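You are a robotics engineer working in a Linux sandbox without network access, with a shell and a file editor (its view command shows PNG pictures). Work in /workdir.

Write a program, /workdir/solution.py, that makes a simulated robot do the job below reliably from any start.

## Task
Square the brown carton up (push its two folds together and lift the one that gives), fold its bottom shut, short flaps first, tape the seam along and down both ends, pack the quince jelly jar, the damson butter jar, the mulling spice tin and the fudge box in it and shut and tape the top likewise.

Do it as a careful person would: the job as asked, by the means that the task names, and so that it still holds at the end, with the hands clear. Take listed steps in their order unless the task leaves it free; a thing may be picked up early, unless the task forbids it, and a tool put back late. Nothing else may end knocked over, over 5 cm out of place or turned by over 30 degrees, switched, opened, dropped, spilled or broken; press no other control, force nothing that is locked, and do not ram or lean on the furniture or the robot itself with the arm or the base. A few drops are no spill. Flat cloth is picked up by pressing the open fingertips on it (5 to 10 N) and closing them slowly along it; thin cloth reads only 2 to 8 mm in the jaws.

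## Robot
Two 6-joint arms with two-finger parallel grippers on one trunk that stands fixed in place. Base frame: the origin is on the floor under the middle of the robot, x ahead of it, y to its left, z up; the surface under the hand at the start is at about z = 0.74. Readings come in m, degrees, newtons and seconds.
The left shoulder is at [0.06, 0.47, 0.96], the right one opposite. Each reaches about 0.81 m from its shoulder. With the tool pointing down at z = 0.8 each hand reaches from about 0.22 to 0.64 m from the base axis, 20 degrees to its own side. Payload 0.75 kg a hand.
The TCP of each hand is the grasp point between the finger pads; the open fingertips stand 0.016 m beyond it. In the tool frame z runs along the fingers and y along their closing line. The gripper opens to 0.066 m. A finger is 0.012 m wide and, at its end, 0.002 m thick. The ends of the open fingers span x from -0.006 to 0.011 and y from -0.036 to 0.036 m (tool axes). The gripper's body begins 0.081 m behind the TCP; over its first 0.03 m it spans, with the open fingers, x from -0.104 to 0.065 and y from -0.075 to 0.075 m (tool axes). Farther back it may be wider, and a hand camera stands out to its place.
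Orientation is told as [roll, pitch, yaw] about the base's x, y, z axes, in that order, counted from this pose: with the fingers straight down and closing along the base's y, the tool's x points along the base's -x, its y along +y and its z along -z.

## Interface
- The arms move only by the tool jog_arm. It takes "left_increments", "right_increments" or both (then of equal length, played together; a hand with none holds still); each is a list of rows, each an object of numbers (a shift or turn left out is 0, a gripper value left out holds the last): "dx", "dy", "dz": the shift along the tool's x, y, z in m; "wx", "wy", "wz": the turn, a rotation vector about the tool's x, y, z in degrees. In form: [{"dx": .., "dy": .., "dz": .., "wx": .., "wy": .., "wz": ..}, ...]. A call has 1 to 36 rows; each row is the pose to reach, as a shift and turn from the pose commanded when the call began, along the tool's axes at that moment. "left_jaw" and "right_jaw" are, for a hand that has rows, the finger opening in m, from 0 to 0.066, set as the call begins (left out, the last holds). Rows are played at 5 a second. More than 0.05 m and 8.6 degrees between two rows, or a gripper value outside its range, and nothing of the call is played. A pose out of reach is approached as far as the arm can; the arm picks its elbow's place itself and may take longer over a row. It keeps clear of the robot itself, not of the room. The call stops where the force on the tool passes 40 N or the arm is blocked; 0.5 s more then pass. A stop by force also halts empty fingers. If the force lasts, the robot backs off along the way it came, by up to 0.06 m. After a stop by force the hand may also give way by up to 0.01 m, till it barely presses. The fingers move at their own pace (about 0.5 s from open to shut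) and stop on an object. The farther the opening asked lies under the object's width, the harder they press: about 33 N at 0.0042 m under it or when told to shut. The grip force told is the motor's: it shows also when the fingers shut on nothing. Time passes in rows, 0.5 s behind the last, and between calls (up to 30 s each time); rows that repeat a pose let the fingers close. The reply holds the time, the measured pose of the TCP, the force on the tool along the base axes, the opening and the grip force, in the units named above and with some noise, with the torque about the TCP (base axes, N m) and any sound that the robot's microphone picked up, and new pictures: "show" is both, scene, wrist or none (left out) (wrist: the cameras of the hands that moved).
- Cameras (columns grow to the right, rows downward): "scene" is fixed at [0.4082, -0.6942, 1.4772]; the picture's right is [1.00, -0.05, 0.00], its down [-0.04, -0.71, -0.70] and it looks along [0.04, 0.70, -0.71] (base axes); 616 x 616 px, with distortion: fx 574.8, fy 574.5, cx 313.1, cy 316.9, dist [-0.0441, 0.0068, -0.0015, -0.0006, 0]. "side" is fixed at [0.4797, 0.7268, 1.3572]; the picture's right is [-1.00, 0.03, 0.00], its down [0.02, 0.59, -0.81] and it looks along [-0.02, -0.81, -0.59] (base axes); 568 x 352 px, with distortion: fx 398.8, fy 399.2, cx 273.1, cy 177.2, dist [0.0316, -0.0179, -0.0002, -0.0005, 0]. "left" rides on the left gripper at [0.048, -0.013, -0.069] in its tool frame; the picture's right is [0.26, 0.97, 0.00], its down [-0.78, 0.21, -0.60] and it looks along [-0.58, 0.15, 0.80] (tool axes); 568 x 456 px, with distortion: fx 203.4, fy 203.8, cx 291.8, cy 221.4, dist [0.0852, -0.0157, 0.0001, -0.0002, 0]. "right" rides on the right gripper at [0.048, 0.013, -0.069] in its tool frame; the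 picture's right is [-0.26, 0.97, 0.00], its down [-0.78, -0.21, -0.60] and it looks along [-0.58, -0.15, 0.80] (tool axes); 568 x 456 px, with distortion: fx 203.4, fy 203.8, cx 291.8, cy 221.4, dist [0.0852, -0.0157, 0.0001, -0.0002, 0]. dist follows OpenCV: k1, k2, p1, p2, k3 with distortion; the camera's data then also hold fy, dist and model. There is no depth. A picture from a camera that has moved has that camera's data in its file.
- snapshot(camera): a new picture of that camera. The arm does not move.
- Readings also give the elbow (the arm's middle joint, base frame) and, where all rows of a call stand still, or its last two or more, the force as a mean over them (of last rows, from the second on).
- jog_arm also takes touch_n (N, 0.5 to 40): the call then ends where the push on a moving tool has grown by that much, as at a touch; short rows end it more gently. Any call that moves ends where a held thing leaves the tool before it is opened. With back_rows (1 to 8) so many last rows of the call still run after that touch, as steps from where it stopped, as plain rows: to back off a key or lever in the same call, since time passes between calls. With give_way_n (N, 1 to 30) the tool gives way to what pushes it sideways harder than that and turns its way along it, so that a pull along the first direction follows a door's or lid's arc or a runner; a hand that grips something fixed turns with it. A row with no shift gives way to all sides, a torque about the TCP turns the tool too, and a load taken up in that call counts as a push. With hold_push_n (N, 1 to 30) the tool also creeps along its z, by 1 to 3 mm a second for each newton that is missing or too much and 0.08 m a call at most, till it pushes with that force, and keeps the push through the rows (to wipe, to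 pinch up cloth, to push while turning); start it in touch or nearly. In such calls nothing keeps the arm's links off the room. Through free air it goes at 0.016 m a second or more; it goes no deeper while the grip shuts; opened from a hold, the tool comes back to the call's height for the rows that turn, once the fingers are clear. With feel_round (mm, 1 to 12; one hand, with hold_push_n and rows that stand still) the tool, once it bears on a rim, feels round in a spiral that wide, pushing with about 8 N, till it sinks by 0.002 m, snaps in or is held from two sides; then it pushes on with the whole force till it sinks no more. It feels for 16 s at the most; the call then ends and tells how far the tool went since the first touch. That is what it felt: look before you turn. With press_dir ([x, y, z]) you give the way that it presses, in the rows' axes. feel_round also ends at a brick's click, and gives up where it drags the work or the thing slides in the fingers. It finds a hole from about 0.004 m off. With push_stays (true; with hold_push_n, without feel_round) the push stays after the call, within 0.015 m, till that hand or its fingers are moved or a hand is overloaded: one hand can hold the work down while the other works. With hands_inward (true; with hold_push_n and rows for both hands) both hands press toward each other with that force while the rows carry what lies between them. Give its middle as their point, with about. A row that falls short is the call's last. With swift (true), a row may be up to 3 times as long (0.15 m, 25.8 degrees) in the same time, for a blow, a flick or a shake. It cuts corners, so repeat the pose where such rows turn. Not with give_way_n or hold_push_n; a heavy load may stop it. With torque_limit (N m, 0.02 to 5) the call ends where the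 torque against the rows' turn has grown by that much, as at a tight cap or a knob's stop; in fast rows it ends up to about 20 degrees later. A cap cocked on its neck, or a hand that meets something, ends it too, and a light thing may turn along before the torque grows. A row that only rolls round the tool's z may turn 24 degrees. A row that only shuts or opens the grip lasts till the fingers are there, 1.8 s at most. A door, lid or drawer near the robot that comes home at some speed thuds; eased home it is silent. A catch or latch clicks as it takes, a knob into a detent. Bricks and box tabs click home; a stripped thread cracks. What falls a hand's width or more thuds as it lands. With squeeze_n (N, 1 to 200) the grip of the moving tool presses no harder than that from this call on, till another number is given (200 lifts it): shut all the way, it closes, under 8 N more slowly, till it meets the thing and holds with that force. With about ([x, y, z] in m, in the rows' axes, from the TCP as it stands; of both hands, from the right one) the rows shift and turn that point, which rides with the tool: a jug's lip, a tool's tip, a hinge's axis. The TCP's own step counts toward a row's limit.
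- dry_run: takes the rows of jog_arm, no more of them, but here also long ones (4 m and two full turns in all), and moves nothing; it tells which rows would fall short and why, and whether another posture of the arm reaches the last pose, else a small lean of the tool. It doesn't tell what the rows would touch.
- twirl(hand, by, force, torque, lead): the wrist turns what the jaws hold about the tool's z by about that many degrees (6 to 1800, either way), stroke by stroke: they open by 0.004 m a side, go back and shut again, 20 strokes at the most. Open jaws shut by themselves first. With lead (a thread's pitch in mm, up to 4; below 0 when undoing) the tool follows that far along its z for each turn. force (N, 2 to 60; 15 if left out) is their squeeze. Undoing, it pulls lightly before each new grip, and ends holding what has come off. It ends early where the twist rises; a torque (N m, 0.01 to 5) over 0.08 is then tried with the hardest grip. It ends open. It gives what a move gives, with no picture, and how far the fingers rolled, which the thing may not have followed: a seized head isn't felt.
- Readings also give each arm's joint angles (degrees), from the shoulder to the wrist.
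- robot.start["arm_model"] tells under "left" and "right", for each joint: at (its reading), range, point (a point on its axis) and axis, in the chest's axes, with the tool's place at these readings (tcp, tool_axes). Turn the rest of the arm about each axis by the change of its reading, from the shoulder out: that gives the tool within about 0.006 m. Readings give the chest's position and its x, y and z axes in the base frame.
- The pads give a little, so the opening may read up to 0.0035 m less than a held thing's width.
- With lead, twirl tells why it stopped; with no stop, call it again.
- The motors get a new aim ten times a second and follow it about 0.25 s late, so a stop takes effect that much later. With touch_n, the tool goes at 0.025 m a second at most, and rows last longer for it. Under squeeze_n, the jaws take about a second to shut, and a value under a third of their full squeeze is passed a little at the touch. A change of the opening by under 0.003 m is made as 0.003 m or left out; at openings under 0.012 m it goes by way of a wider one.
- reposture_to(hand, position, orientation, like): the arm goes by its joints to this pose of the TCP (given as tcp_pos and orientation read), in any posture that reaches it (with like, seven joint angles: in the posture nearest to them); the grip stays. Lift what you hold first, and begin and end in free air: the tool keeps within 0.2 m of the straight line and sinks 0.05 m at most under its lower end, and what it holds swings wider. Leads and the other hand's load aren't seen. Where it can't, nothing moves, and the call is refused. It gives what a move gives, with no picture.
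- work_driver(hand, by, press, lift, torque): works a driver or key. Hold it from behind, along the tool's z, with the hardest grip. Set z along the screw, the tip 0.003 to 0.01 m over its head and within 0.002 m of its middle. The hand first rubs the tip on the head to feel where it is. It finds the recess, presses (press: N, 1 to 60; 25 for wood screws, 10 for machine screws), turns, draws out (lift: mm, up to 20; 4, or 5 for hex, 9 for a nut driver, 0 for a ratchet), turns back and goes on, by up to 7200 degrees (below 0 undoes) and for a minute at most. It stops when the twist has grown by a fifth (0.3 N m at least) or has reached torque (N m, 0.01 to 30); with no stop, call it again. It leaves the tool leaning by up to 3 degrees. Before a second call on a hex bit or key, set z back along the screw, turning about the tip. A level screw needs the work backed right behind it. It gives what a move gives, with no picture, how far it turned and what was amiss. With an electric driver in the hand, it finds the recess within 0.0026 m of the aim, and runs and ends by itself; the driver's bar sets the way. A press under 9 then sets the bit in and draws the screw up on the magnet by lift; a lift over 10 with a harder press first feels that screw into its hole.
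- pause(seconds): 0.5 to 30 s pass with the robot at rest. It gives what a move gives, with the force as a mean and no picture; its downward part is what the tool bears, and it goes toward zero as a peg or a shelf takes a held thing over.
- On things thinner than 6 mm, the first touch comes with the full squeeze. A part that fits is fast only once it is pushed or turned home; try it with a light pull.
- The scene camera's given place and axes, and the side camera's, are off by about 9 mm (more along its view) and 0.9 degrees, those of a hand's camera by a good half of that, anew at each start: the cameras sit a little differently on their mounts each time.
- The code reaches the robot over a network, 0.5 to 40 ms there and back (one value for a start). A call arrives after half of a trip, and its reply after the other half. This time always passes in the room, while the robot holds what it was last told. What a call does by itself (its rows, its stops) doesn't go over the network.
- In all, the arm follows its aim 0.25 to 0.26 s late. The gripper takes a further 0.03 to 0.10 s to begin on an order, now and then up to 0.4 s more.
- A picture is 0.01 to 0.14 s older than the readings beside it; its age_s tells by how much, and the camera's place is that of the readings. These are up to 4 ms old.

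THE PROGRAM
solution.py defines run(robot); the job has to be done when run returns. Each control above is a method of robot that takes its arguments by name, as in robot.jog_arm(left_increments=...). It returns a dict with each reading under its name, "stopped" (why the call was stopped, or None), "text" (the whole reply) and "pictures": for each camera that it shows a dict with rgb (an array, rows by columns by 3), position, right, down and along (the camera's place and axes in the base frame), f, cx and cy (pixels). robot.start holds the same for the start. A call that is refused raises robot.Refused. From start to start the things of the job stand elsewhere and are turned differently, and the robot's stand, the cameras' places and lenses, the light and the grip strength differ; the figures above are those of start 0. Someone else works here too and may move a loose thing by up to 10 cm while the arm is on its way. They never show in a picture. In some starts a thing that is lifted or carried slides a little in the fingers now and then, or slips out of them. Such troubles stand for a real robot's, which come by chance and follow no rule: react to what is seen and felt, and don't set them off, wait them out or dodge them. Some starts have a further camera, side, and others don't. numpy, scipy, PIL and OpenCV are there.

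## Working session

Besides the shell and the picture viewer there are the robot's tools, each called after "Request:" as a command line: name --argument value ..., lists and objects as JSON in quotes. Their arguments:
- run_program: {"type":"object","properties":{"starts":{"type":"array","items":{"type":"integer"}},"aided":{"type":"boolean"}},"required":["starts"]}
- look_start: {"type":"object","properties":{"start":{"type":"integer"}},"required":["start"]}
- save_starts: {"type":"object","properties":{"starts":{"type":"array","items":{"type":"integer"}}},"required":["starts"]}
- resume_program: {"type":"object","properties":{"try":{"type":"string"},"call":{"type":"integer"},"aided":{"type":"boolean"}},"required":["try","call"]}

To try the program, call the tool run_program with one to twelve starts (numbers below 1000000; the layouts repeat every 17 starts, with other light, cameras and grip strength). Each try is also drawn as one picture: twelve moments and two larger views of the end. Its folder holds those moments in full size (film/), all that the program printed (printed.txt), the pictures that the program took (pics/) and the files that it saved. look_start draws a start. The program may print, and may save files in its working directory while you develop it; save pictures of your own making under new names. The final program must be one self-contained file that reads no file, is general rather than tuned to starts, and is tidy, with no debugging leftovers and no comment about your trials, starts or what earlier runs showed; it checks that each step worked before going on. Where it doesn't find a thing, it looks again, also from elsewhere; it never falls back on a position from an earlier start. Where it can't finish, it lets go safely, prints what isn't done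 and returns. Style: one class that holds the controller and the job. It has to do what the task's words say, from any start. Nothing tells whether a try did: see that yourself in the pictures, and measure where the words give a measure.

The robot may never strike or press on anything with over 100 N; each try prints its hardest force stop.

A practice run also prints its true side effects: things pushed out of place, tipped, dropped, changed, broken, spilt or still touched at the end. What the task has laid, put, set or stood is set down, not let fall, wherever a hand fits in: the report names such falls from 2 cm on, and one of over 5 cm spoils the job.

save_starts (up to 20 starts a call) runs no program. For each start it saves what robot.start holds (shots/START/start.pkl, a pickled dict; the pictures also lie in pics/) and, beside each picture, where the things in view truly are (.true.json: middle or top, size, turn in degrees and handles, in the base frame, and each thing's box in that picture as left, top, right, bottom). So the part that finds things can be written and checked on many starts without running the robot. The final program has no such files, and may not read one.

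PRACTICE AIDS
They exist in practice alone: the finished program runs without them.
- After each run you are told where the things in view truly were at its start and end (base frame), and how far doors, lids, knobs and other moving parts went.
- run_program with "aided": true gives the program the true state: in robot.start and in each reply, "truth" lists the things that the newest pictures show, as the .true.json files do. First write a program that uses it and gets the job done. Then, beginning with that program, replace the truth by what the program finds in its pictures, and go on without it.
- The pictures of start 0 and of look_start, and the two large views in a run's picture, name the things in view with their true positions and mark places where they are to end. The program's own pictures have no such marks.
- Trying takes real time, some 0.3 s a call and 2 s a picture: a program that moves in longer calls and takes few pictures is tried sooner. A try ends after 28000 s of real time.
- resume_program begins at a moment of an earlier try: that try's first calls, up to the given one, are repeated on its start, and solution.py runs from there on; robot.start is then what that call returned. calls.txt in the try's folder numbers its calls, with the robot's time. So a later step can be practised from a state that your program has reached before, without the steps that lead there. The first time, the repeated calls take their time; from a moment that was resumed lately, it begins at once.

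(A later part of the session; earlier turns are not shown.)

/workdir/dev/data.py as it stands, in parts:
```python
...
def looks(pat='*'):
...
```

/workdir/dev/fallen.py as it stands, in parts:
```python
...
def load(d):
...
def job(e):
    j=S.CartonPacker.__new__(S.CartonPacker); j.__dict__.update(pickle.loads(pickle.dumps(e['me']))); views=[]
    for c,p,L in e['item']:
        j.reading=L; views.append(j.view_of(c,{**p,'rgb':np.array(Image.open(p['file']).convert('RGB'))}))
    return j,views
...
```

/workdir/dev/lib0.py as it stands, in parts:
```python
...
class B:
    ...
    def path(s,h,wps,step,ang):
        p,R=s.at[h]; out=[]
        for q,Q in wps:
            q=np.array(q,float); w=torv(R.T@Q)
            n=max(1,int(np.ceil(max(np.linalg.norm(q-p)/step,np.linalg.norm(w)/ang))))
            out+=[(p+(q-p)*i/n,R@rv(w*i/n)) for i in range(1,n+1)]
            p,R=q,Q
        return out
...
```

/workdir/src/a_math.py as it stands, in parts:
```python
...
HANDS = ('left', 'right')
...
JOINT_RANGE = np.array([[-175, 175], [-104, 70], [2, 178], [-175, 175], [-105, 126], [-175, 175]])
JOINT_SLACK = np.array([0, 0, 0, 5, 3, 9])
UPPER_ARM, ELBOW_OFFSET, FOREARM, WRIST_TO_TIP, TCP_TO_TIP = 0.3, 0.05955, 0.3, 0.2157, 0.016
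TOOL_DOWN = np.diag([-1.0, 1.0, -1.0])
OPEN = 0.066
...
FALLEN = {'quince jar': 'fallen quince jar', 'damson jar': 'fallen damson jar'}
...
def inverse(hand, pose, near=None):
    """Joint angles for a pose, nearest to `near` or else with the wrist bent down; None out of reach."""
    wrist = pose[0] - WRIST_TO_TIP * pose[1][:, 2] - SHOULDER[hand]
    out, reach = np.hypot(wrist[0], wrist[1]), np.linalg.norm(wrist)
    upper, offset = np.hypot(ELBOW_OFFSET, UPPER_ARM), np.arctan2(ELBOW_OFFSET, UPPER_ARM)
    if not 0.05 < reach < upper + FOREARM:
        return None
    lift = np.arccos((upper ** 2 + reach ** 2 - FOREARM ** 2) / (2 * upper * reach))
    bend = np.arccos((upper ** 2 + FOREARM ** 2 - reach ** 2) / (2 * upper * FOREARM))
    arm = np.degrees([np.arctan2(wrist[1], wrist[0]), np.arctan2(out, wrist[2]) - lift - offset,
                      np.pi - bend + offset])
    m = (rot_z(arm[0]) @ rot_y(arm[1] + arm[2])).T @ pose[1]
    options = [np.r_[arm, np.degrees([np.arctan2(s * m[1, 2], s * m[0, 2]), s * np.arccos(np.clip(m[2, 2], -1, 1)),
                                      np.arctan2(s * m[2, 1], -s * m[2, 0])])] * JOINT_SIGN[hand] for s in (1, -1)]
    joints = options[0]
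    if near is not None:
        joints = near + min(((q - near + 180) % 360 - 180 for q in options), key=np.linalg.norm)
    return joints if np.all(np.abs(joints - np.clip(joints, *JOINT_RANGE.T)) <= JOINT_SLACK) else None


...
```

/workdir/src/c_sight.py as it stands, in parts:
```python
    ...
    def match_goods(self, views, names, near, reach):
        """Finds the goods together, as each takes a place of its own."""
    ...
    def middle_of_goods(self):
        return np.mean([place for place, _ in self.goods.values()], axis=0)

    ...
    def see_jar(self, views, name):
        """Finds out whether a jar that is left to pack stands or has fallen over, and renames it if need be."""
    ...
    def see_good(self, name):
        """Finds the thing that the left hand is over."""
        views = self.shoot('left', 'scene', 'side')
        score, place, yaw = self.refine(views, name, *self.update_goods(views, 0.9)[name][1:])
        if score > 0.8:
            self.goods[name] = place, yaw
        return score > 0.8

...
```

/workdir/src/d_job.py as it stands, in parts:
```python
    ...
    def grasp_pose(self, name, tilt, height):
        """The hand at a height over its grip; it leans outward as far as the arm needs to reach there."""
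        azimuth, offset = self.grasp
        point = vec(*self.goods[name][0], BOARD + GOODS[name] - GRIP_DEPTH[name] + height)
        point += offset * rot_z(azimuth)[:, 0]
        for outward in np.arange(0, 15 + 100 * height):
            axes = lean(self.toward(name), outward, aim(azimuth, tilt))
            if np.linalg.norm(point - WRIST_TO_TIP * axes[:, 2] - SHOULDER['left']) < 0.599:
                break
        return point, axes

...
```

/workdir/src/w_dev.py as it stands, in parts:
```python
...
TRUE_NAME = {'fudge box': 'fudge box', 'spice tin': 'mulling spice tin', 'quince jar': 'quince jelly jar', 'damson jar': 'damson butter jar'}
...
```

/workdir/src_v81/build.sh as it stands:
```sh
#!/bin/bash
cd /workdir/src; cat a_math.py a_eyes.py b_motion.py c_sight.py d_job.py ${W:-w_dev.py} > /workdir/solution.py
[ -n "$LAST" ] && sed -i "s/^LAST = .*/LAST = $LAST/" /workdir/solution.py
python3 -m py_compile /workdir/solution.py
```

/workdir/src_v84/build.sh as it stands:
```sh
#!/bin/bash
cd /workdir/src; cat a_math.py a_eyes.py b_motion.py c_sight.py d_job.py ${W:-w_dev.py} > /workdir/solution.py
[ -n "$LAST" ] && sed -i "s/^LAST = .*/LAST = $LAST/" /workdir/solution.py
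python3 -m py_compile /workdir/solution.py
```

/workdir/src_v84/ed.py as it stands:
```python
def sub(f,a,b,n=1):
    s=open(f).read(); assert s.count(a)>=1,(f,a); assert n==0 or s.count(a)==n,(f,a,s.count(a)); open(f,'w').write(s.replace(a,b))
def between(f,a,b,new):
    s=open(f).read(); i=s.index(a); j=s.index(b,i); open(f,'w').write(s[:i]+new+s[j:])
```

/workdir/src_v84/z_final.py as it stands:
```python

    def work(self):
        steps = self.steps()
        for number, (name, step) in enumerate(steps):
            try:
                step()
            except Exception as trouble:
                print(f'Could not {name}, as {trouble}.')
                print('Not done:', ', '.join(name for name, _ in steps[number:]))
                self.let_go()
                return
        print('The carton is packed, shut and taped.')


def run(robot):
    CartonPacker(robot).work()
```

```bash
cd /workdir/src; grep -n "def unit" -A3 a_eyes.py; cat > /tmp/margin2.py <<'E'
import glob,pickle,sys,collections,numpy as np
sys.path.insert(0,'/workdir/src')
import a_math
from a_math import *
SL=JOINT_SLACK.copy(); a_math.JOINT_SLACK=np.full(6,99)
M=collections.defaultdict(list)
for f in sorted(glob.glob('/workdir/runs/07[4-9]*/log.pkl')+glob.glob('/workdir/runs/0[89]*/log.pkl')):
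    try: L=pickle.load(open(f,'rb'))
    except Exception: continue
    per={}; last={}
    for e in L:
        if 'goal' not in e: continue
        for h in HANDS:
            p,a=e['goal'][h]
            if h in last and np.linalg.norm(last[h]-p)<.004: continue
            last[h]=p
            if h+'_joint angles' not in e['L']: continue
            q=inverse(h,(p,a),np.delete(np.array(e['L'][h+'_joint angles']),2))
            if q is None: continue
            m=np.minimum(q-JOINT_RANGE[:,0],JOINT_RANGE[:,1]-q)+SL; m[2]=99 if q[2]<90 else m[2]
            k=(e['at'][0],h,int(m.argmin())+1); per[k]=min(per.get(k,999),m.min())
    for k,v in per.items(): M[k].append(v)
for k,v in sorted(M.items(),key=lambda kv:min(kv[1]))[:22]:
    v=np.array(v); print(k,len(v),np.round(np.percentile(v,[50,10,0])))
E
python3 /tmp/margin2.py
```

```text
20:def unit(vectors):
21-    return vectors / np.maximum(np.linalg.norm(vectors, axis=-1, keepdims=True), 1e-9)
22-
23-
('pick', 'left', 2) 93 [33. 22.  2.]
('back_off', 'left', 5) 28 [17.  8.  3.]
('tip', 'left', 2) 24 [18.  8.  5.]
('tip', 'left', 5) 15 [13. 10.  6.]
('squeeze', 'left', 2) 90 [19. 12.  7.]
('roll_over', 'left', 2) 90 [16.  9.  7.]
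('tip', 'left', 6) 4 [24. 12.  7.]
('push_folds', 'left', 2) 94 [20. 12.  8.]
('raise_walls', 'left', 2) 94 [20. 12.  9.]
('hold_beside_seam', 'left', 2) 93 [12. 10.  9.]
('fold_right_flap', 'right', 3) 92 [11. 10.  9.]
('strip_is_whole', 'right', 5) 44 [20. 13. 10.]
('place', 'left', 2) 93 [12. 12. 10.]
('hold_seam', 'left', 2) 92 [16. 14. 11.]
('back_off', 'left', 2) 34 [45. 31. 12.]
('take_gun', 'right', 6) 92 [17. 12. 12.]
('lay_gun_down', 'right', 6) 92 [17. 12. 12.]
('hover', 'left', 2) 44 [40. 29. 14.]
('slide_to_lane', 'left', 2) 90 [22. 17. 14.]
('put_gun_back', 'right', 6) 92 [22. 15. 15.]
('lift_tube', 'right', 3) 80 [36. 22. 15.]
('fold_left_flap', 'left', 2) 93 [22. 19. 16.]
```

```bash
cd /workdir/src; python3 - <<'E'
from ed import *
sub('a_math.py', '''    """Joint angles for a pose, nearest to `near` or else with the wrist bent down; None out of reach."""
''', '''    """Joint angles for a pose, nearest to `near` or else with the wrist bent down; None if well out of reach."""
''')
sub('a_math.py', '''    if not 0.05 < reach < upper + FOREARM:
        return None
''', '''    if not 0.05 < reach < WRIST_REACH + 0.03:
        return None
    reach = min(reach, WRIST_REACH)
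''')
sub('a_math.py', '''TOOL_DOWN = np.diag''', '''WRIST_REACH = 0.6
TOOL_DOWN = np.diag''')
sub('d_job.py', "SHOULDER['left']) < 0.599:", "SHOULDER['left']) < WRIST_REACH:")
E
bash build.sh; python3 fake2.py 2>&1 | cut -c1-200 | head -50; echo; DA=.06 python3 fake2.py 2>&1 | head -5 | cut -c1-600
```

```text
0 ok 564; 1 ok 539; 2 ok 584; 3 ok 563; 4 ok 553; 5 ok 556; 6 ok 515; 7 ok 519; 8 ok 565; 9 ok 579; 10 ok 578; 11 ok 511; 12 ok 577; 13 ok 581; 14 ok 555; 15 ok 516; 16 ok 579; 
1 push_folds 1127 left quince jar : 11:8
1 push_folds 1127 right gun : 5:12 11:12
1 push_folds 1128 left quince jar : 11:8
1 push_folds 1128 right gun : 4:11 5:6 11:7 12:8
1 push_folds 1133 left quince jar : 11:8
1 push_folds 1133 right gun : 4:12 5:7 11:8 12:9
1 push_folds 1134 right gun : 4:15 5:9 11:9 12:11
1 push_folds 1138 right gun : 5:11 11:13
1 push_folds 1145 right gun : 4:12 5:7 11:8 12:9
3 fold_left_flap 1350 hands : 17 layouts, worst (0, 30)
3 fold_left_flap 1350 left platform : 13 layouts, worst (1, 20)
3 fold_right_flap 1376 right fast joint : 17 layouts, worst (1, -24)
3 fold_short_flaps 1321 hands : 17 layouts, worst (0, 12)
3 fold_short_flaps 1322 hands : 17 layouts, worst (0, 28)
3 hold_seam 1402 hands : 17 layouts, worst (0, 28)
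7 roll_over 1696 right gun : 4:13
9 pick 1798 left platform : 6:17
9 pick 1799 left platform : 6:12
9 take 613 left platform : 6:12
10 pick 1796 left leaflet : 15:17
10 pick 1798 left leaflet : 15:10
10 pick 1799 left leaflet : 15:5
10 pick 1799 left quince jar : 12:11
10 pick 1802 left leaflet : 15:14
10 take 613 left leaflet : 15:5
10 take 613 left quince jar : 12:11
11 pick 1796 left flap : 2:13
11 pick 1798 left flap : 2:6 9:13 12:11
11 pick 1799 left flap : 2:2 9:9 12:7
11 take 613 left flap : 2:2 9:9 12:7
12 pick 1799 left flap : 16:13
12 take 613 left flap : 16:13
14 fold_left_flap 1350 hands : 17 layouts, worst (1, 18)
14 fold_right_flap 1376 right fast joint : 17 layouts, worst (0, -25)
14 fold_right_flap 1376 right platform : 17 layouts, worst (1, 14)
14 fold_right_flap 1380 right platform : 13 layouts, worst (1, 19)
14 fold_short_flaps 1309 left platform : 17 layouts, worst (0, 13)
14 fold_short_flaps 1321 hands : 17 layouts, worst (0, 15)
16 hold_beside_seam 1563 hands : 0:29 2:29 7:29 14:29
16 lift_gun 1514 left fast joint : 17 layouts, worst (0, -21)

0 ok 564; 1 ok 539; 2 ok 584; 3 ok 563; 4 ok 553; 5 ok 556; 6 ok 515; 7 ok 519; 8 ok 565; 9 ok 579; 10 ok 578; 11 ok 511; 12 ok 577; 13 ok 581; 14 ok 555; 15 ok 516; 16 ok 579; 
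1 push_folds 1127 left quince jar : 11:8
1 push_folds 1127 right gun : 5:12 11:12
1 push_folds 1128 left quince jar : 11:8
1 push_folds 1128 right gun : 4:11 5:6 11:7 12:8
```

```bash
cd /workdir; grep -B3 -A12 "BAD jar" runs/091_start643/out.txt | sed -E 's/t=[0-9.]+ S\([^|]*//' | cut -c1-220; grep -h "jar#" runs/091_*/out.txt | cut -c1-170
```

```text
[277] look_over_goods:1880 |l e=[-1  0  4] F=[ 4 -6  3] w=66
[279] look_over_goods:1880 |l e=[ 2 -1  0] F=[ 10 -10   5] w=66
   jar#42  qui[402 209]ERR[3 4] y0 1.20  fal[486 299]ERR[87 94]2 y96 0.96 TRUE [0.399, 0.205, 0.784] 0 94.0
   BAD jar
   jar#42  dam[404 298]ERR[2 3] y0 1.58  fal[486 298]ERR[84  3]2 y96 0.96 TRUE [0.402, 0.295, 0.784] 0 94.0
   goods#42  fud[500 296]ERR[4 3]3 1.58  spi[502 206]ERR[3 4] 1.35  dam[404 298]ERR[2 3] 1.58  fal[420 206]ERR[21  1]-22 0.58
   grasp fudge box 6 0.0 room 15
[283] hover:1786 |l e=[-2  1  1] F=[-13   6   0] w=66
   refine#43  fud[500 296]ERR[4 3]0 1.91
   grasp fudge box 3 0.0 room 15
[287] hover:1786 |l e=[1 0 1] F=[ 8 -5  2] w=66
[288] pick:1794 |l e=[2 0 2] F=[ 4 -2  6] w=66
   refine#44  fud[498 296]ERR[2 3]0 1.93
[290] pick:1794 |l e=[2 1 3] F=[ 5 -1  5] w=66
   refine#45  fud[497 296]ERR[1 3]0 1.85
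[292] pick:1796 |l e=[0 1 1] F=[ 5 -2  5] w=66
   jar#58  qui[389 272]ERR[-75  46] y0 0.94  fal[469 230]ERR[5 4]3 y312 1.13 TRUE [0.464, 0.226, 0.775] 90 129.0
   jar#58  dam[388 271]ERR[-7 -1] y0 1.68  fal[462 225]ERR[ 67 -47]50 y312 0.84 TRUE [0.395, 0.272, 0.784] 0 82.0
   jar#64  qui[380 267]ERR[-84  41] y0 0.95  fal[466 229]ERR[2 3]3 y312 1.20 TRUE [0.464, 0.226, 0.775] 90 129.0
   jar#64  dam[380 267]ERR[-6 -2] y0 1.72  fal[460 223]ERR[ 74 -46]52 y312 0.90 TRUE [0.386, 0.269, 0.784] 0 80.0
   jar#80  qui[371 211]ERR[-4 -3] y0 1.14  fal[339  61]ERR[ -36 -153]63 y180 0.70 TRUE [0.375, 0.214, 0.784] 0 -63.0
   jar#86  qui[465 165]ERR[-5 -3] y0 1.06  fal[295  63]ERR[-175 -105]28 y180 0.74 TRUE [0.47, 0.168, 0.784] 0 -28.0
   jar#92  qui[406 157]ERR[-3 -1] y0 1.36  fal[408  41]ERR[  -1 -117]-63 y192 0.58 TRUE [0.409, 0.158, 0.784] 0 75.0
   jar#54  qui[522 200]ERR[ 91 -55] y0 0.91  fal[436 258]ERR[5 3]3 y0 0.97 TRUE [0.431, 0.255, 0.775] 90 177.0
   jar#54  dam[522 201]ERR[3 2] y0 1.56  fal[436 257]ERR[-83  58]-84 y0 0.70 TRUE [0.519, 0.199, 0.784] 0 -96.0
   jar#66  qui[408 256]ERR[-22  25] y0 0.47  fal[432 234]ERR[2 3]-4 y348 1.02 TRUE [0.43, 0.231, 0.775] 90 172.0
   jar#76  qui[446 234]ERR[-46  12] y0 0.45  fal[498 226]ERR[6 4]4 y324 1.03 TRUE [0.492, 0.222, 0.775] 90 140.0
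   jar#86  qui[459 241]ERR[1 0] y0 1.26  fal[437 247]ERR[-21   6]-19 y264 0.46 TRUE [0.458, 0.241, 0.784] 0 -77.0
   jar#92  qui[454 230]ERR[-58 -11] y0 0.77  fal[514 240]ERR[ 2 -1]-5 y108 0.79 TRUE [0.512, 0.241, 0.775] 90 -67.0
   jar#66  dam[377 110]ERR[-30  36] y0 0.62  fal[405  92]ERR[-2 18]-3 y336 0.81 TRUE [0.407, 0.074, 0.767] 90 -21.0
   jar#77  dam[515 124]ERR[-46  11] y0 0.58  fal[567 116]ERR[6 3]-2 y264 0.71 TRUE [0.561, 0.113, 0.767] 90 86.0
   jar#87  dam[429 218]ERR[-4 -2] y0 1.63  fal[477 246]ERR[44 26]-13 y144 0.57 TRUE [0.433, 0.22, 0.784] 0 -23.0
   jar#93  dam[404 218]ERR[-25   8] y0 0.77  fal[424 210]ERR[-5  0]6 y180 1.18 TRUE [0.429, 0.21, 0.775] 90 -6.0
   jar#58  qui[457 260]ERR[ 4 -1] y0 1.56  fal[363  74]ERR[ -90 -187]-84 y132 0.73 TRUE [0.453, 0.261, 0.784] 0 -144.0
   jar#58  dam[523 198]ERR[ 4 -1] y0 1.55  fal[545 192]ERR[26 -7]-12 y72 0.65 TRUE [0.519, 0.199, 0.784] 0 -96.0
   jar#64  qui[523 200]ERR[76 77] y0 0.98  fal[449 122]ERR[ 2 -1]4 y168 0.88 TRUE [0.447, 0.123, 0.767] 90 164.0
   jar#64  dam[523 199]ERR[4 0] y0 1.73  fal[441 133]ERR[-78 -66]-12 y72 0.76 TRUE [0.519, 0.199, 0.784] 0 -96.0
   jar#81  qui[518 275]ERR[ 3 -1] y0 1.31  fal[514 277]ERR[-1  1]57 y276 0.63 TRUE [0.515, 0.276, 0.784] 0 -141.0
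   jar#87  qui[387 214]ERR[ -80 -103] y0 0.48  fal[475 316]ERR[ 8 -1]2 y60 1.08 TRUE [0.467, 0.317, 0.775] 90 -122.0
   jar#42  qui[402 209]ERR[3 4] y0 1.20  fal[486 299]ERR[87 94]2 y96 0.96 TRUE [0.399, 0.205, 0.784] 0 94.0
   jar#42  dam[404 298]ERR[2 3] y0 1.58  fal[486 298]ERR[84  3]2 y96 0.96 TRUE [0.402, 0.295, 0.784] 0 94.0
   jar#68  qui[402 205]ERR[3 0] y0 1.32  fal[332  39]ERR[ -67 -166]86 y180 0.69 TRUE [0.399, 0.205, 0.784] 0 94.0
```

```bash
cd /workdir/dev; cat fallen.py | cut -c1-250; echo ------; cat fe.py | cut -c1-250
```

```text
"collects the looks at jars from runs into fallen.pkl"
import sys,glob,pickle,os,numpy as np,importlib.util
from PIL import Image
sp=importlib.util.spec_from_file_location('sol','/workdir/solution.py'); S=importlib.util.module_from_spec(sp); sp.loader.exec_module(S)
def load(d):
    L=pickle.load(open(d+'/looks.pkl','rb')); idx={}
    first=min([l['n'] for l in L if l['step']>=11]+[9999])
    for f in glob.glob(d+'/pics/*.png'):
        if int(os.path.basename(f).split('_')[0])>=first-5: idx[f[:-4].split('_')[-1],int(np.array(Image.open(f).convert('RGB')).sum())]=f
    out=[]; pend=[]
    for k,l in enumerate(L):
        if l['step']<11 or l['tag'] not in ('look_over_goods','see_good','keep_in_sight'): continue
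        me=pickle.loads(l['me']); me={x:me[x] for x in ('state','gains','goods','cameras')}
        pics={c:{**p,'file':idx[c,p['sum']]} for c,p in l['pics'].items()}
        item=[(c,p,l['L']) for c,p in pics.items()]
        if l['tag']=='look_over_goods':
            pend+=[(x,l['T']) for x in item]
            if 'scene' not in pics: continue
            item=[x for x,_ in pend]; T={}
            for _,t in pend: T.update(t)
            pend=[]
        else: T=l['T']
        out.append(dict(run=d[-12:],k=k,tag=l['tag'],me=me,item=item,T={n:T.get(t) for n,t in S.TRUE_NAME.items()}))
    return out
def job(e):
    j=S.CartonPacker.__new__(S.CartonPacker); j.__dict__.update(pickle.loads(pickle.dumps(e['me']))); views=[]
    for c,p,L in e['item']:
        j.reading=L; views.append(j.view_of(c,{**p,'rgb':np.array(Image.open(p['file']).convert('RGB'))}))
    return j,views
if __name__=='__main__':
    E=sum([load(d) for p in sys.argv[1:] for d in sorted(glob.glob('/workdir/runs/'+p))],[]); pickle.dump(E,open('fallen.pkl','wb')); print(len(E))
------
from fallen import *
E=pickle.load(open('fallen.pkl','rb')); old=S.tints; above=S.above; ob=S.oblong
J=[(e,)+job(e) for e in E if e['tag']=='look_over_goods' or any(f in e['me']['goods'] for f in S.FALLEN.values())]
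def variant(lid,body,label,z=.027):
    def tints(rgb,wood):
        t=old(rgb,wood); hue,sat=S.warmth(rgb)
        t['scarlet']=t['red']*above(sat,.45,.15)*above(.25,hue,.1)
        t['jam']=np.maximum(above(wood[0]-hue,.05,.08)*above(sat,.05,.1)*(1-t['scarlet']),label*t['steel']); return t
    S.tints=tints
    for n,c in (('quince jar','gold'),('damson jar','scarlet')): S.SHAPES[S.FALLEN[n]]=[(S.BOARD+z,ob(*lid),c),(S.BOARD+z,ob(*body),'jam')]
    R={k:[] for k in ('fal','ratio','false','falseratio','err','hover','flip','keep','across','along','yaw')}
    for e,j,v in J:
        for n,f in S.FALLEN.items():
            t=e['T'][n]
            if not t or t['centre'][2]<.7 or t['tilt']>135 or (n not in j.goods and f not in j.goods): continue
            c=np.array(t['centre'][:2]); tag=f"{e['run'][-3:]}/{e['k']}"
            if e['tag']=='look_over_goods':
                if 'up' not in e.setdefault(n,{}): e[n]['up']=j.locate(v,n,j.middle_of_goods(),.18,[0.],.002)[0][0]
                s,p,y=j.locate(v,f,j.middle_of_goods(),.18,S.YAWS[f],.002)[0]
                if t['tilt']>45: R['fal'].append((s,tag)); R['ratio'].append((s/e[n]['up'],tag)); R['err'].append((-1000*np.linalg.norm(p-c),tag))
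                else: R['false'].append((-s,tag)); R['falseratio'].append((-s/e[n]['up'],tag))
            elif f in j.goods and len(j.goods)==1 and t['tilt']>45 and np.linalg.norm(j.goods[f][0]-c)<.08:
                y0=j.goods[f][1]+(180 if tag in('602/88','602/89') else 0); y0=y0+(t['yaw']-y0+90)%180-90
                if e['tag']=='see_good':
                    a,b=(j.locate(v,f,c,.04,y+np.arange(-24,25,12.),.002)[0][0] for y in (y0,y0+180)); R['flip'].append((a-b,tag))
                s,p,y=j.refine(v,f,c,y0); R['hover' if e['tag']=='see_good' else 'keep'].append((s,tag))
                d=(p-c)@S.rot_z(y0)[:2,:2]; R['across'].append((-abs(d[0])*1000,tag)); R['along'].append((-abs(d[1])*1000,tag)); R['yaw'].append((-abs(y-y0),tag))
    print(lid,body,label,z)
    for k,r in R.items(): r.sort(); print('  ',k,len(r),f'med {r[len(r)//2][0]:.2f}',' '.join(f'{a:.2f}({b})' for a,b in r[:3]))
L=(-.0222,.0222,.007,.029)
for a in eval(sys.argv[1]): variant(*a)
```

```bash
cd /workdir/src; python3 - <<'E'
from ed import *
between('c_sight.py', "    def see_jar(self, views, name):", "    def see_good(self, name):", '''    def see_jar(self, views, name):
        """Finds out whether a jar that is left to pack stands or has fallen over, and renames it if need be."""
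        shapes = name, FALLEN[name]
        others = [other for other in self.goods if other not in shapes]
        found = max((self.match_goods(views, others + [shape], self.middle_of_goods(), 0.18) for shape in shapes),
                    key=lambda match: sum(score for score, _, _ in match.values()))
        old, new = shapes[::-1] if name in found else shapes
        if self.goods.pop(old, None):
            self.goods[new] = found[new][1:]

''')
E
bash build.sh; cd ../dev; cat > fj.py <<'E'
"evaluates standing/fallen on all the looks over the goods"
from fallen import *
import fallen,functools
def load2(d):
    L=pickle.load(open(d+'/looks.pkl','rb')); ks=[k for k,l in enumerate(L) if l['tag']=='look_over_goods']
    if not ks: return []
    want={(c,p['sum']) for k in ks for c,p in L[k]['pics'].items()}; ns=[L[k]['n'] for k in ks]; idx={}
    for f in glob.glob(d+'/pics/*.png'):
        n=int(os.path.basename(f).split('_')[0])
        if min(abs(n-m) for m in ns)<6 or L[0]['n']>20: idx[f[:-4].split('_')[-1],int(np.array(Image.open(f).convert('RGB')).sum())]=f
    out=[];pend=[]
    for k in ks:
        l=L[k]; me=pickle.loads(l['me']); me={x:me[x] for x in ('state','gains','goods','cameras')}
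        try: pend+=[((c,{**p,'file':idx[c,p['sum']]},l['L']),l['T']) for c,p in l['pics'].items()]
        except KeyError: pend=[]; continue
        if 'scene' not in l['pics']: continue
        T={}
        for _,t in pend: T.update(t)
        out.append(dict(run=d[-12:],k=k,me=me,item=[x for x,_ in pend],T={n:T.get(t) for n,t in S.TRUE_NAME.items()})); pend=[]
    return out
if len(sys.argv)>1:
    E=sum([load2(d) for p in sys.argv[1:] for d in sorted(glob.glob('/workdir/runs/'+p)) if os.path.exists(d+'/looks.pkl')],[]); pickle.dump(E,open('fj.pkl','wb'))
E=pickle.load(open('fj.pkl','rb')); print(len(E)); R=[]
for e in E:
    j,v=job(e); loc=j.locate; cache={}
    def cached(views,name,near,*a):
        key=name,tuple(near)
        if key not in cache: cache[key]=loc(views,name,near,*a)
        return cache[key]
    j.locate=cached
    for n,f in S.FALLEN.items():
        t=e['T'][n]
        if n not in j.goods and f not in j.goods: continue
        o=[x for x in j.goods if x not in (n,f)]
        m=[j.match_goods(v,o+[s],j.middle_of_goods(),.18) for s in (n,f)]; a,b=[sum(x[0] for x in y.values()) for y in m]
        j.see_jar(v,n)
        if not t or t['centre'][2]<.7: continue
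        fal=45<t['tilt']<135; R.append(((b-a)*(1 if fal else -1),fal,n[:3],f"{e['run']}/{e['k']}",len(o),round(float(m[0][n][0]),2),round(float(m[1][f][0]),2),round(1000*np.linalg.norm(m[int(fal)][(n,f)[int(fal)]][1]-t['centre'][:2]))))
R.sort()
for fal in (False,True):
    r=[x for x in R if x[1]==fal]; print('fallen' if fal else 'standing',len(r))
    for x in r[:7]: print('  %.2f'%x[0],*x[2:])
    print('  far:',[x[2:] for x in r if x[-1]>25])
E
time python3 fj.py "07[4-9]_*" "08[0-3]_*" "089_*" "09[01]_*" 2>&1 | tail -30
```

```text
39
standing 37
  0.30 dam 080_start431/5 3 1.16 0.86 4
  0.33 qui 091_start615/86 0 1.06 0.74 6
  0.43 qui 091_start615/80 0 1.14 0.7 5
  0.44 qui 089_start604/57 1 1.23 0.79 2
  0.44 qui 078_start410/4 2 1.23 0.79 4
  0.50 qui 090_start636/70 0 1.16 0.66 5
  0.52 qui 080_start431/5 3 1.18 0.66 4
  far: []
fallen 13
  0.11 qui 090_start615/100 0 0.6 0.71 7
  0.14 qui 090_start626/90 0 0.49 0.63 22
  0.15 qui 090_start626/95 0 0.47 0.62 20
  0.16 qui 090_start626/85 0 0.48 0.63 22
  0.16 qui 090_start626/80 0 0.48 0.63 20
  0.22 qui 090_start617/85 0 0.36 0.59 14
  0.23 qui 090_start617/75 0 0.35 0.58 14
  far: []
real	0m36.182s
user	0m35.549s
sys	0m0.843s
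```

```bash
cd /workdir/dev; sed -i "s/if min(abs(n-m) for m in ns)<6 or L\[0\]\['n'\]>20: idx/if True: idx/" fj.py; time python3 fj.py "07[4-9]_*" "08[0-3]_*" "089_*" "09[01]_*" 2>&1 | tail -30
```

```text
124
standing 88
  0.30 dam 080_start431/5 3 1.16 0.86 4
  0.33 qui 091_start615/86 0 1.06 0.74 6
  0.34 dam 079_start431/37 3 1.19 0.85 4
  0.43 qui 091_start615/80 0 1.14 0.7 5
  0.44 qui 089_start604/57 1 1.23 0.79 2
  0.44 qui 078_start410/4 2 1.23 0.79 4
  0.47 dam 089_start608/76 1 1.29 0.82 2
  far: []
fallen 72
  -0.18 dam 089_start610/60 0 1.08 0.9 8
  0.02 qui 091_start617/92 0 0.77 0.79 2
  0.11 dam 090_start613/62 0 0.8 0.91 5
  0.11 qui 090_start615/100 0 0.6 0.71 7
  0.12 dam 089_start605/75 0 0.73 0.84 5
  0.12 qui 090_start626/105 0 0.48 0.6 22
  0.13 dam 091_start632/77 0 0.58 0.71 7
  far: [('dam', '089_start610/80', 0, 0.51, 0.97, 58)]
real	2m44.489s
user	2m39.138s
sys	0m4.372s
```

```bash
cd /workdir/src; python3 - <<'E'
from ed import *
sub('c_sight.py', "key=lambda match: sum(score for score, _, _ in match.values()))", "key=lambda match: sum(score for score, _, _ in match.values()) - 0.2 * (name in match))")
E
W=z_final.py bash build.sh; python3 unused.py; awk 'length>120' ../solution.py | head; wc -l ../solution.py; cp ../solution.py ../dev/final_v92.py; rm -rf ../src_v92; cp -r ../src ../src_v92; grep -nE "pickle|open\(|truth|import os|glob" ../solution.py
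```

```text
method __init__
func run
1967 lines; over 130: 0 over 120: 0 120
1967 ../solution.py
```

Request:
run_program --starts '[524,525,526,527,528,529,530,531,532,533,534,535]'

```text
start 524: the program ran to its end; ended at 684 s after 560 calls; force stops 0; side effects: none; picture: runs/092_start524/film.png
truly, at the start (base frame, m): brown carton middle [0.47, -0.14, 0.742], turned -90.0 degrees; quince jelly jar middle [0.399, 0.205, 0.784], turned 94.0 degrees; brown carton inside top [0.425, -0.14, 0.818], turned -90.0 degrees; damson butter jar middle [0.402, 0.295, 0.784], turned 94.0 degrees; mulling spice tin middle [0.499, 0.203, 0.773], turned 80.0 degrees; fudge box middle [0.502, 0.293, 0.766], turned 91.0 degrees; brown carton left bottom flap middle [0.385, -0.105, 0.748], turned to 0.0 degrees (shut 90.0, open 0.0); brown carton front bottom flap middle [0.381, -0.14, 0.742], turned to 0.0 degrees (shut 90.0, open 0.0); brown carton left wall middle [0.47, -0.105, 0.748], turned to 2.0 degrees (shut 90.0, open 0.0); preserves board middle [0.45, 0.249, 0.744], turned 88.0 degrees; brown carton back bottom flap middle [0.381, -0.29, 0.751], turned to 0.0 degrees (shut 90.0, open 0.0); brown carton left top flap middle [0.555, -0.105, 0.748], turned to 0.0 degrees (shut 90.0, open 0.0); brown carton front top flap middle [0.559, -0.14, 0.742], turned to 0.0 degrees (shut 90.0, open 0.0); brown carton back wall middle [0.47, -0.29, 0.751], turned to 178.0 degrees (shut 90.0, open 0.0); brown carton right bottom flap middle [0.385, -0.325, 0.744], turned to -0.0 degrees (shut 90.0, open 0.0); brown carton right wall middle [0.47, -0.325, 0.744], turned to 2.0 degrees (shut 90.0, open 0.0)
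truly, at the end (base frame, m): brown carton middle [0.36, -0.182, 0.792], turned 146.0 degrees; brown carton right top flap middle [0.343, -0.079, 0.839], turned to 90.0 degrees (shut 90.0, open 0.0); brown carton left top flap middle [0.465, -0.16, 0.839], turned to 90.0 degrees (shut 90.0, open 0.0); brown carton right wall middle [0.311, -0.056, 0.793], turned to 90.8 degrees (shut 90.0, open 0.0); brown carton left wall middle [0.497, -0.182, 0.793], turned to 90.8 degrees (shut 90.0, open 0.0); brown carton back top flap middle [0.426, -0.088, 0.843], turned to 90.3 degrees (shut 90.0, open 0.0); red tape gun middle [0.538, -0.567, 0.769], turned 10.0 degrees; preserves board middle [0.451, 0.249, 0.744], turned 88.0 degrees; brown carton front top flap middle [0.381, -0.151, 0.843], turned to 89.7 degrees (shut 90.0, open 0.0); brown carton back wall middle [0.448, -0.056, 0.793], turned to 89.2 degrees (shut 90.0, open 0.0)
truly, parts that move: brown carton left bottom flap turns from 90 (shut) to 0 (open) degrees: 0 at the start, 0 to 103.6 on the way, 89.7 at the end; brown carton front bottom flap turns from 90 (shut) to 0 (open) degrees: 0 at the start, -5.9 to 90.3 on the way, 89.9 at the end; brown carton left wall turns from 90 (shut) to 0 (open) degrees: 2 at the start, 2 to 135 on the way, 90.8 at the end; brown carton back bottom flap turns from 90 (shut) to 0 (open) degrees: 0 at the start, -1.8 to 90.3 on the way, 89.9 at the end; brown carton left top flap turns from 90 (shut) to 0 (open) degrees: 0 at the start, -1.9 to 106.6 on the way, 90 at the end; brown carton front top flap turns from 90 (shut) to 0 (open) degrees: 0 at the start, -114.8 to 90.3 on the way, 89.7 at the end; brown carton back wall turns from 90 (shut) to 0 (open) degrees: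 178 at the start, 45 to 178 on the way, 89.2 at the end; brown carton right bottom flap turns from 90 (shut) to 0 (open) degrees: -0 at the start, -0 to 106.4 on the way, 89.7 at the end
Trying again, as the fudge box is no longer under the hand
Trying again, as the fingers do not get round the fudge box
The carton is packed, shut and taped.

start 525: the program ran to its end; ended at 601 s after 529 calls; force stops 0; side effects: none; picture: runs/092_start525/film.png
truly, at the start (base frame, m): brown carton middle [0.37, -0.09, 0.742], turned -90.0 degrees; quince jelly jar middle [0.442, 0.271, 0.784], turned 91.0 degrees; brown carton inside top [0.325, -0.09, 0.818], turned -90.0 degrees; damson butter jar middle [0.45, 0.36, 0.784], turned 91.0 degrees; mulling spice tin middle [0.542, 0.262, 0.773], turned 77.0 degrees; fudge box middle [0.55, 0.351, 0.766], turned 88.0 degrees; brown carton left wall middle [0.37, -0.055, 0.748], turned to 2.0 degrees (shut 90.0, open 0.0); brown carton left bottom flap middle [0.285, -0.055, 0.748], turned to 0.0 degrees (shut 90.0, open 0.0); brown carton front bottom flap middle [0.281, -0.09, 0.742], turned to 0.0 degrees (shut 90.0, open 0.0); brown carton left top flap middle [0.455, -0.055, 0.748], turned to 0.0 degrees (shut 90.0, open 0.0); brown carton front top flap middle [0.459, -0.09, 0.742], turned to 0.0 degrees (shut 90.0, open 0.0); brown carton back wall middle [0.37, -0.24, 0.751], turned to 178.0 degrees (shut 90.0, open 0.0); preserves board middle [0.496, 0.311, 0.744], turned 85.0 degrees; brown carton back bottom flap middle [0.281, -0.24, 0.751], turned to 0.0 degrees (shut 90.0, open 0.0); brown carton back top flap middle [0.459, -0.24, 0.751], turned to 0.0 degrees (shut 90.0, open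 0.0); brown carton right wall middle [0.37, -0.275, 0.744], turned to 2.0 degrees (shut 90.0, open 0.0)
truly, at the end (base frame, m): brown carton middle [0.345, -0.215, 0.792], turned 145.0 degrees; red tape gun middle [0.468, -0.508, 0.769], turned -17.0 degrees; brown carton right top flap middle [0.328, -0.109, 0.839], turned to 90.0 degrees (shut 90.0, open 0.0); brown carton left top flap middle [0.448, -0.193, 0.839], turned to 90.0 degrees (shut 90.0, open 0.0); brown carton right wall middle [0.296, -0.087, 0.792], turned to 89.0 degrees (shut 90.0, open 0.0); brown carton left wall middle [0.48, -0.215, 0.792], turned to 89.0 degrees (shut 90.0, open 0.0); brown carton back top flap middle [0.409, -0.119, 0.843], turned to 90.3 degrees (shut 90.0, open 0.0); brown carton front top flap middle [0.367, -0.184, 0.843], turned to 90.3 degrees (shut 90.0, open 0.0); brown carton back wall middle [0.431, -0.087, 0.792], turned to 91.0 degrees (shut 90.0, open 0.0); preserves board middle [0.496, 0.311, 0.744], turned 85.0 degrees; carton leaflet middle [0.7, -0.033, 0.873], turned -72.0 degrees
truly, parts that move: brown carton left wall turns from 90 (shut) to 0 (open) degrees: 2 at the start, 2 to 135 on the way, 89 at the end; brown carton left bottom flap turns from 90 (shut) to 0 (open) degrees: 0 at the start, 0 to 107.7 on the way, 89.7 at the end; brown carton front bottom flap turns from 90 (shut) to 0 (open) degrees: 0 at the start, -6.2 to 90.3 on the way, 90 at the end; brown carton left top flap turns from 90 (shut) to 0 (open) degrees: 0 at the start, -2.2 to 103.2 on the way, 90 at the end; brown carton front top flap turns from 90 (shut) to 0 (open) degrees: 0 at the start, -109.3 to 90.3 on the way, 90.3 at the end; brown carton back wall turns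 from 90 (shut) to 0 (open) degrees: 178 at the start, 45 to 178 on the way, 91 at the end; brown carton back bottom flap turns from 90 (shut) to 0 (open) degrees: 0 at the start, -1.5 to 90.3 on the way, 90 at the end; brown carton back top flap turns from 90 (shut) to 0 (open) degrees: 0 at the start, -108 to 90.3 on the way, 90.3 at the end
The carton is packed, shut and taped.

start 526: the program ran to its end; ended at 657 s after 547 calls; force stops 0; side effects: none; picture: runs/092_start526/film.png
truly, at the start (base frame, m): brown carton middle [0.37, -0.19, 0.742], turned -90.0 degrees; quince jelly jar middle [0.45, 0.175, 0.784], turned -84.0 degrees; brown carton inside top [0.325, -0.19, 0.818], turned -90.0 degrees; damson butter jar middle [0.45, 0.085, 0.784], turned -84.0 degrees; mulling spice tin middle [0.35, 0.175, 0.773], turned -98.0 degrees; fudge box middle [0.35, 0.085, 0.766], turned -87.0 degrees; preserves board middle [0.4, 0.13, 0.744], turned -90.0 degrees; brown carton back wall middle [0.37, -0.34, 0.751], turned to 178.0 degrees (shut 90.0, open 0.0); brown carton back top flap middle [0.459, -0.34, 0.751], turned to 0.0 degrees (shut 90.0, open 0.0); brown carton right wall middle [0.37, -0.375, 0.744], turned to 2.0 degrees (shut 90.0, open 0.0); brown carton front top flap middle [0.459, -0.19, 0.742], turned to 0.0 degrees (shut 90.0, open 0.0); brown carton right top flap middle [0.455, -0.375, 0.744], turned to -0.0 degrees (shut 90.0, open 0.0); brown carton left wall middle [0.37, -0.155, 0.748], turned to 2.0 degrees (shut 90.0, open 0.0); brown carton left top flap middle [0.455, -0.155, 0.748], turned to 0.0 degrees (shut 90.0, open 0.0); brown carton back bottom flap middle [0.281, -0.34, 0.751], turned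 to 0.0 degrees (shut 90.0, open 0.0); brown carton left bottom flap middle [0.285, -0.155, 0.748], turned to 0.0 degrees (shut 90.0, open 0.0)
truly, at the end (base frame, m): brown carton middle [0.349, -0.206, 0.792], turned 147.0 degrees; preserves board middle [0.4, 0.13, 0.744], turned -90.0 degrees; brown carton left top flap middle [0.453, -0.18, 0.839], turned to 90.0 degrees (shut 90.0, open 0.0); brown carton right top flap middle [0.328, -0.101, 0.839], turned to 90.0 degrees (shut 90.0, open 0.0); brown carton left wall middle [0.485, -0.201, 0.792], turned to 89.9 degrees (shut 90.0, open 0.0); brown carton right wall middle [0.296, -0.081, 0.792], turned to 89.9 degrees (shut 90.0, open 0.0); brown carton front top flap middle [0.37, -0.173, 0.843], turned to 90.3 degrees (shut 90.0, open 0.0); brown carton back top flap middle [0.411, -0.108, 0.843], turned to 90.3 degrees (shut 90.0, open 0.0); brown carton back wall middle [0.432, -0.076, 0.792], turned to 90.1 degrees (shut 90.0, open 0.0); red tape gun middle [0.471, -0.611, 0.769], turned -9.0 degrees; carton leaflet middle [0.692, -0.17, 0.873], turned -81.0 degrees
truly, parts that move: brown carton back wall turns from 90 (shut) to 0 (open) degrees: 178 at the start, 45 to 178 on the way, 90.1 at the end; brown carton back top flap turns from 90 (shut) to 0 (open) degrees: 0 at the start, -110 to 90.3 on the way, 90.3 at the end; brown carton right wall turns from 90 (shut) to 0 (open) degrees: 2 at the start, 2 to 135 on the way, 89.9 at the end; brown carton front top flap turns from 90 (shut) to 0 (open) degrees: 0 at the start, -115.3 to 90.3 on the way, 90.3 at the end; brown carton right top flap turns from 90 (shut) to 0 (open) degrees: -0 at the start, -0 to 101.4 on the way, 90 at the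 end; brown carton left wall turns from 90 (shut) to 0 (open) degrees: 2 at the start, 2 to 135 on the way, 89.9 at the end; brown carton left top flap turns from 90 (shut) to 0 (open) degrees: 0 at the start, -2.6 to 102.9 on the way, 90 at the end; brown carton back bottom flap turns from 90 (shut) to 0 (open) degrees: 0 at the start, -1 to 90.3 on the way, 89.9 at the end
The carton is packed, shut and taped.

start 527: the program ran to its end; ended at 671 s after 570 calls; force stops 0; side effects: none; picture: runs/092_start527/film.png
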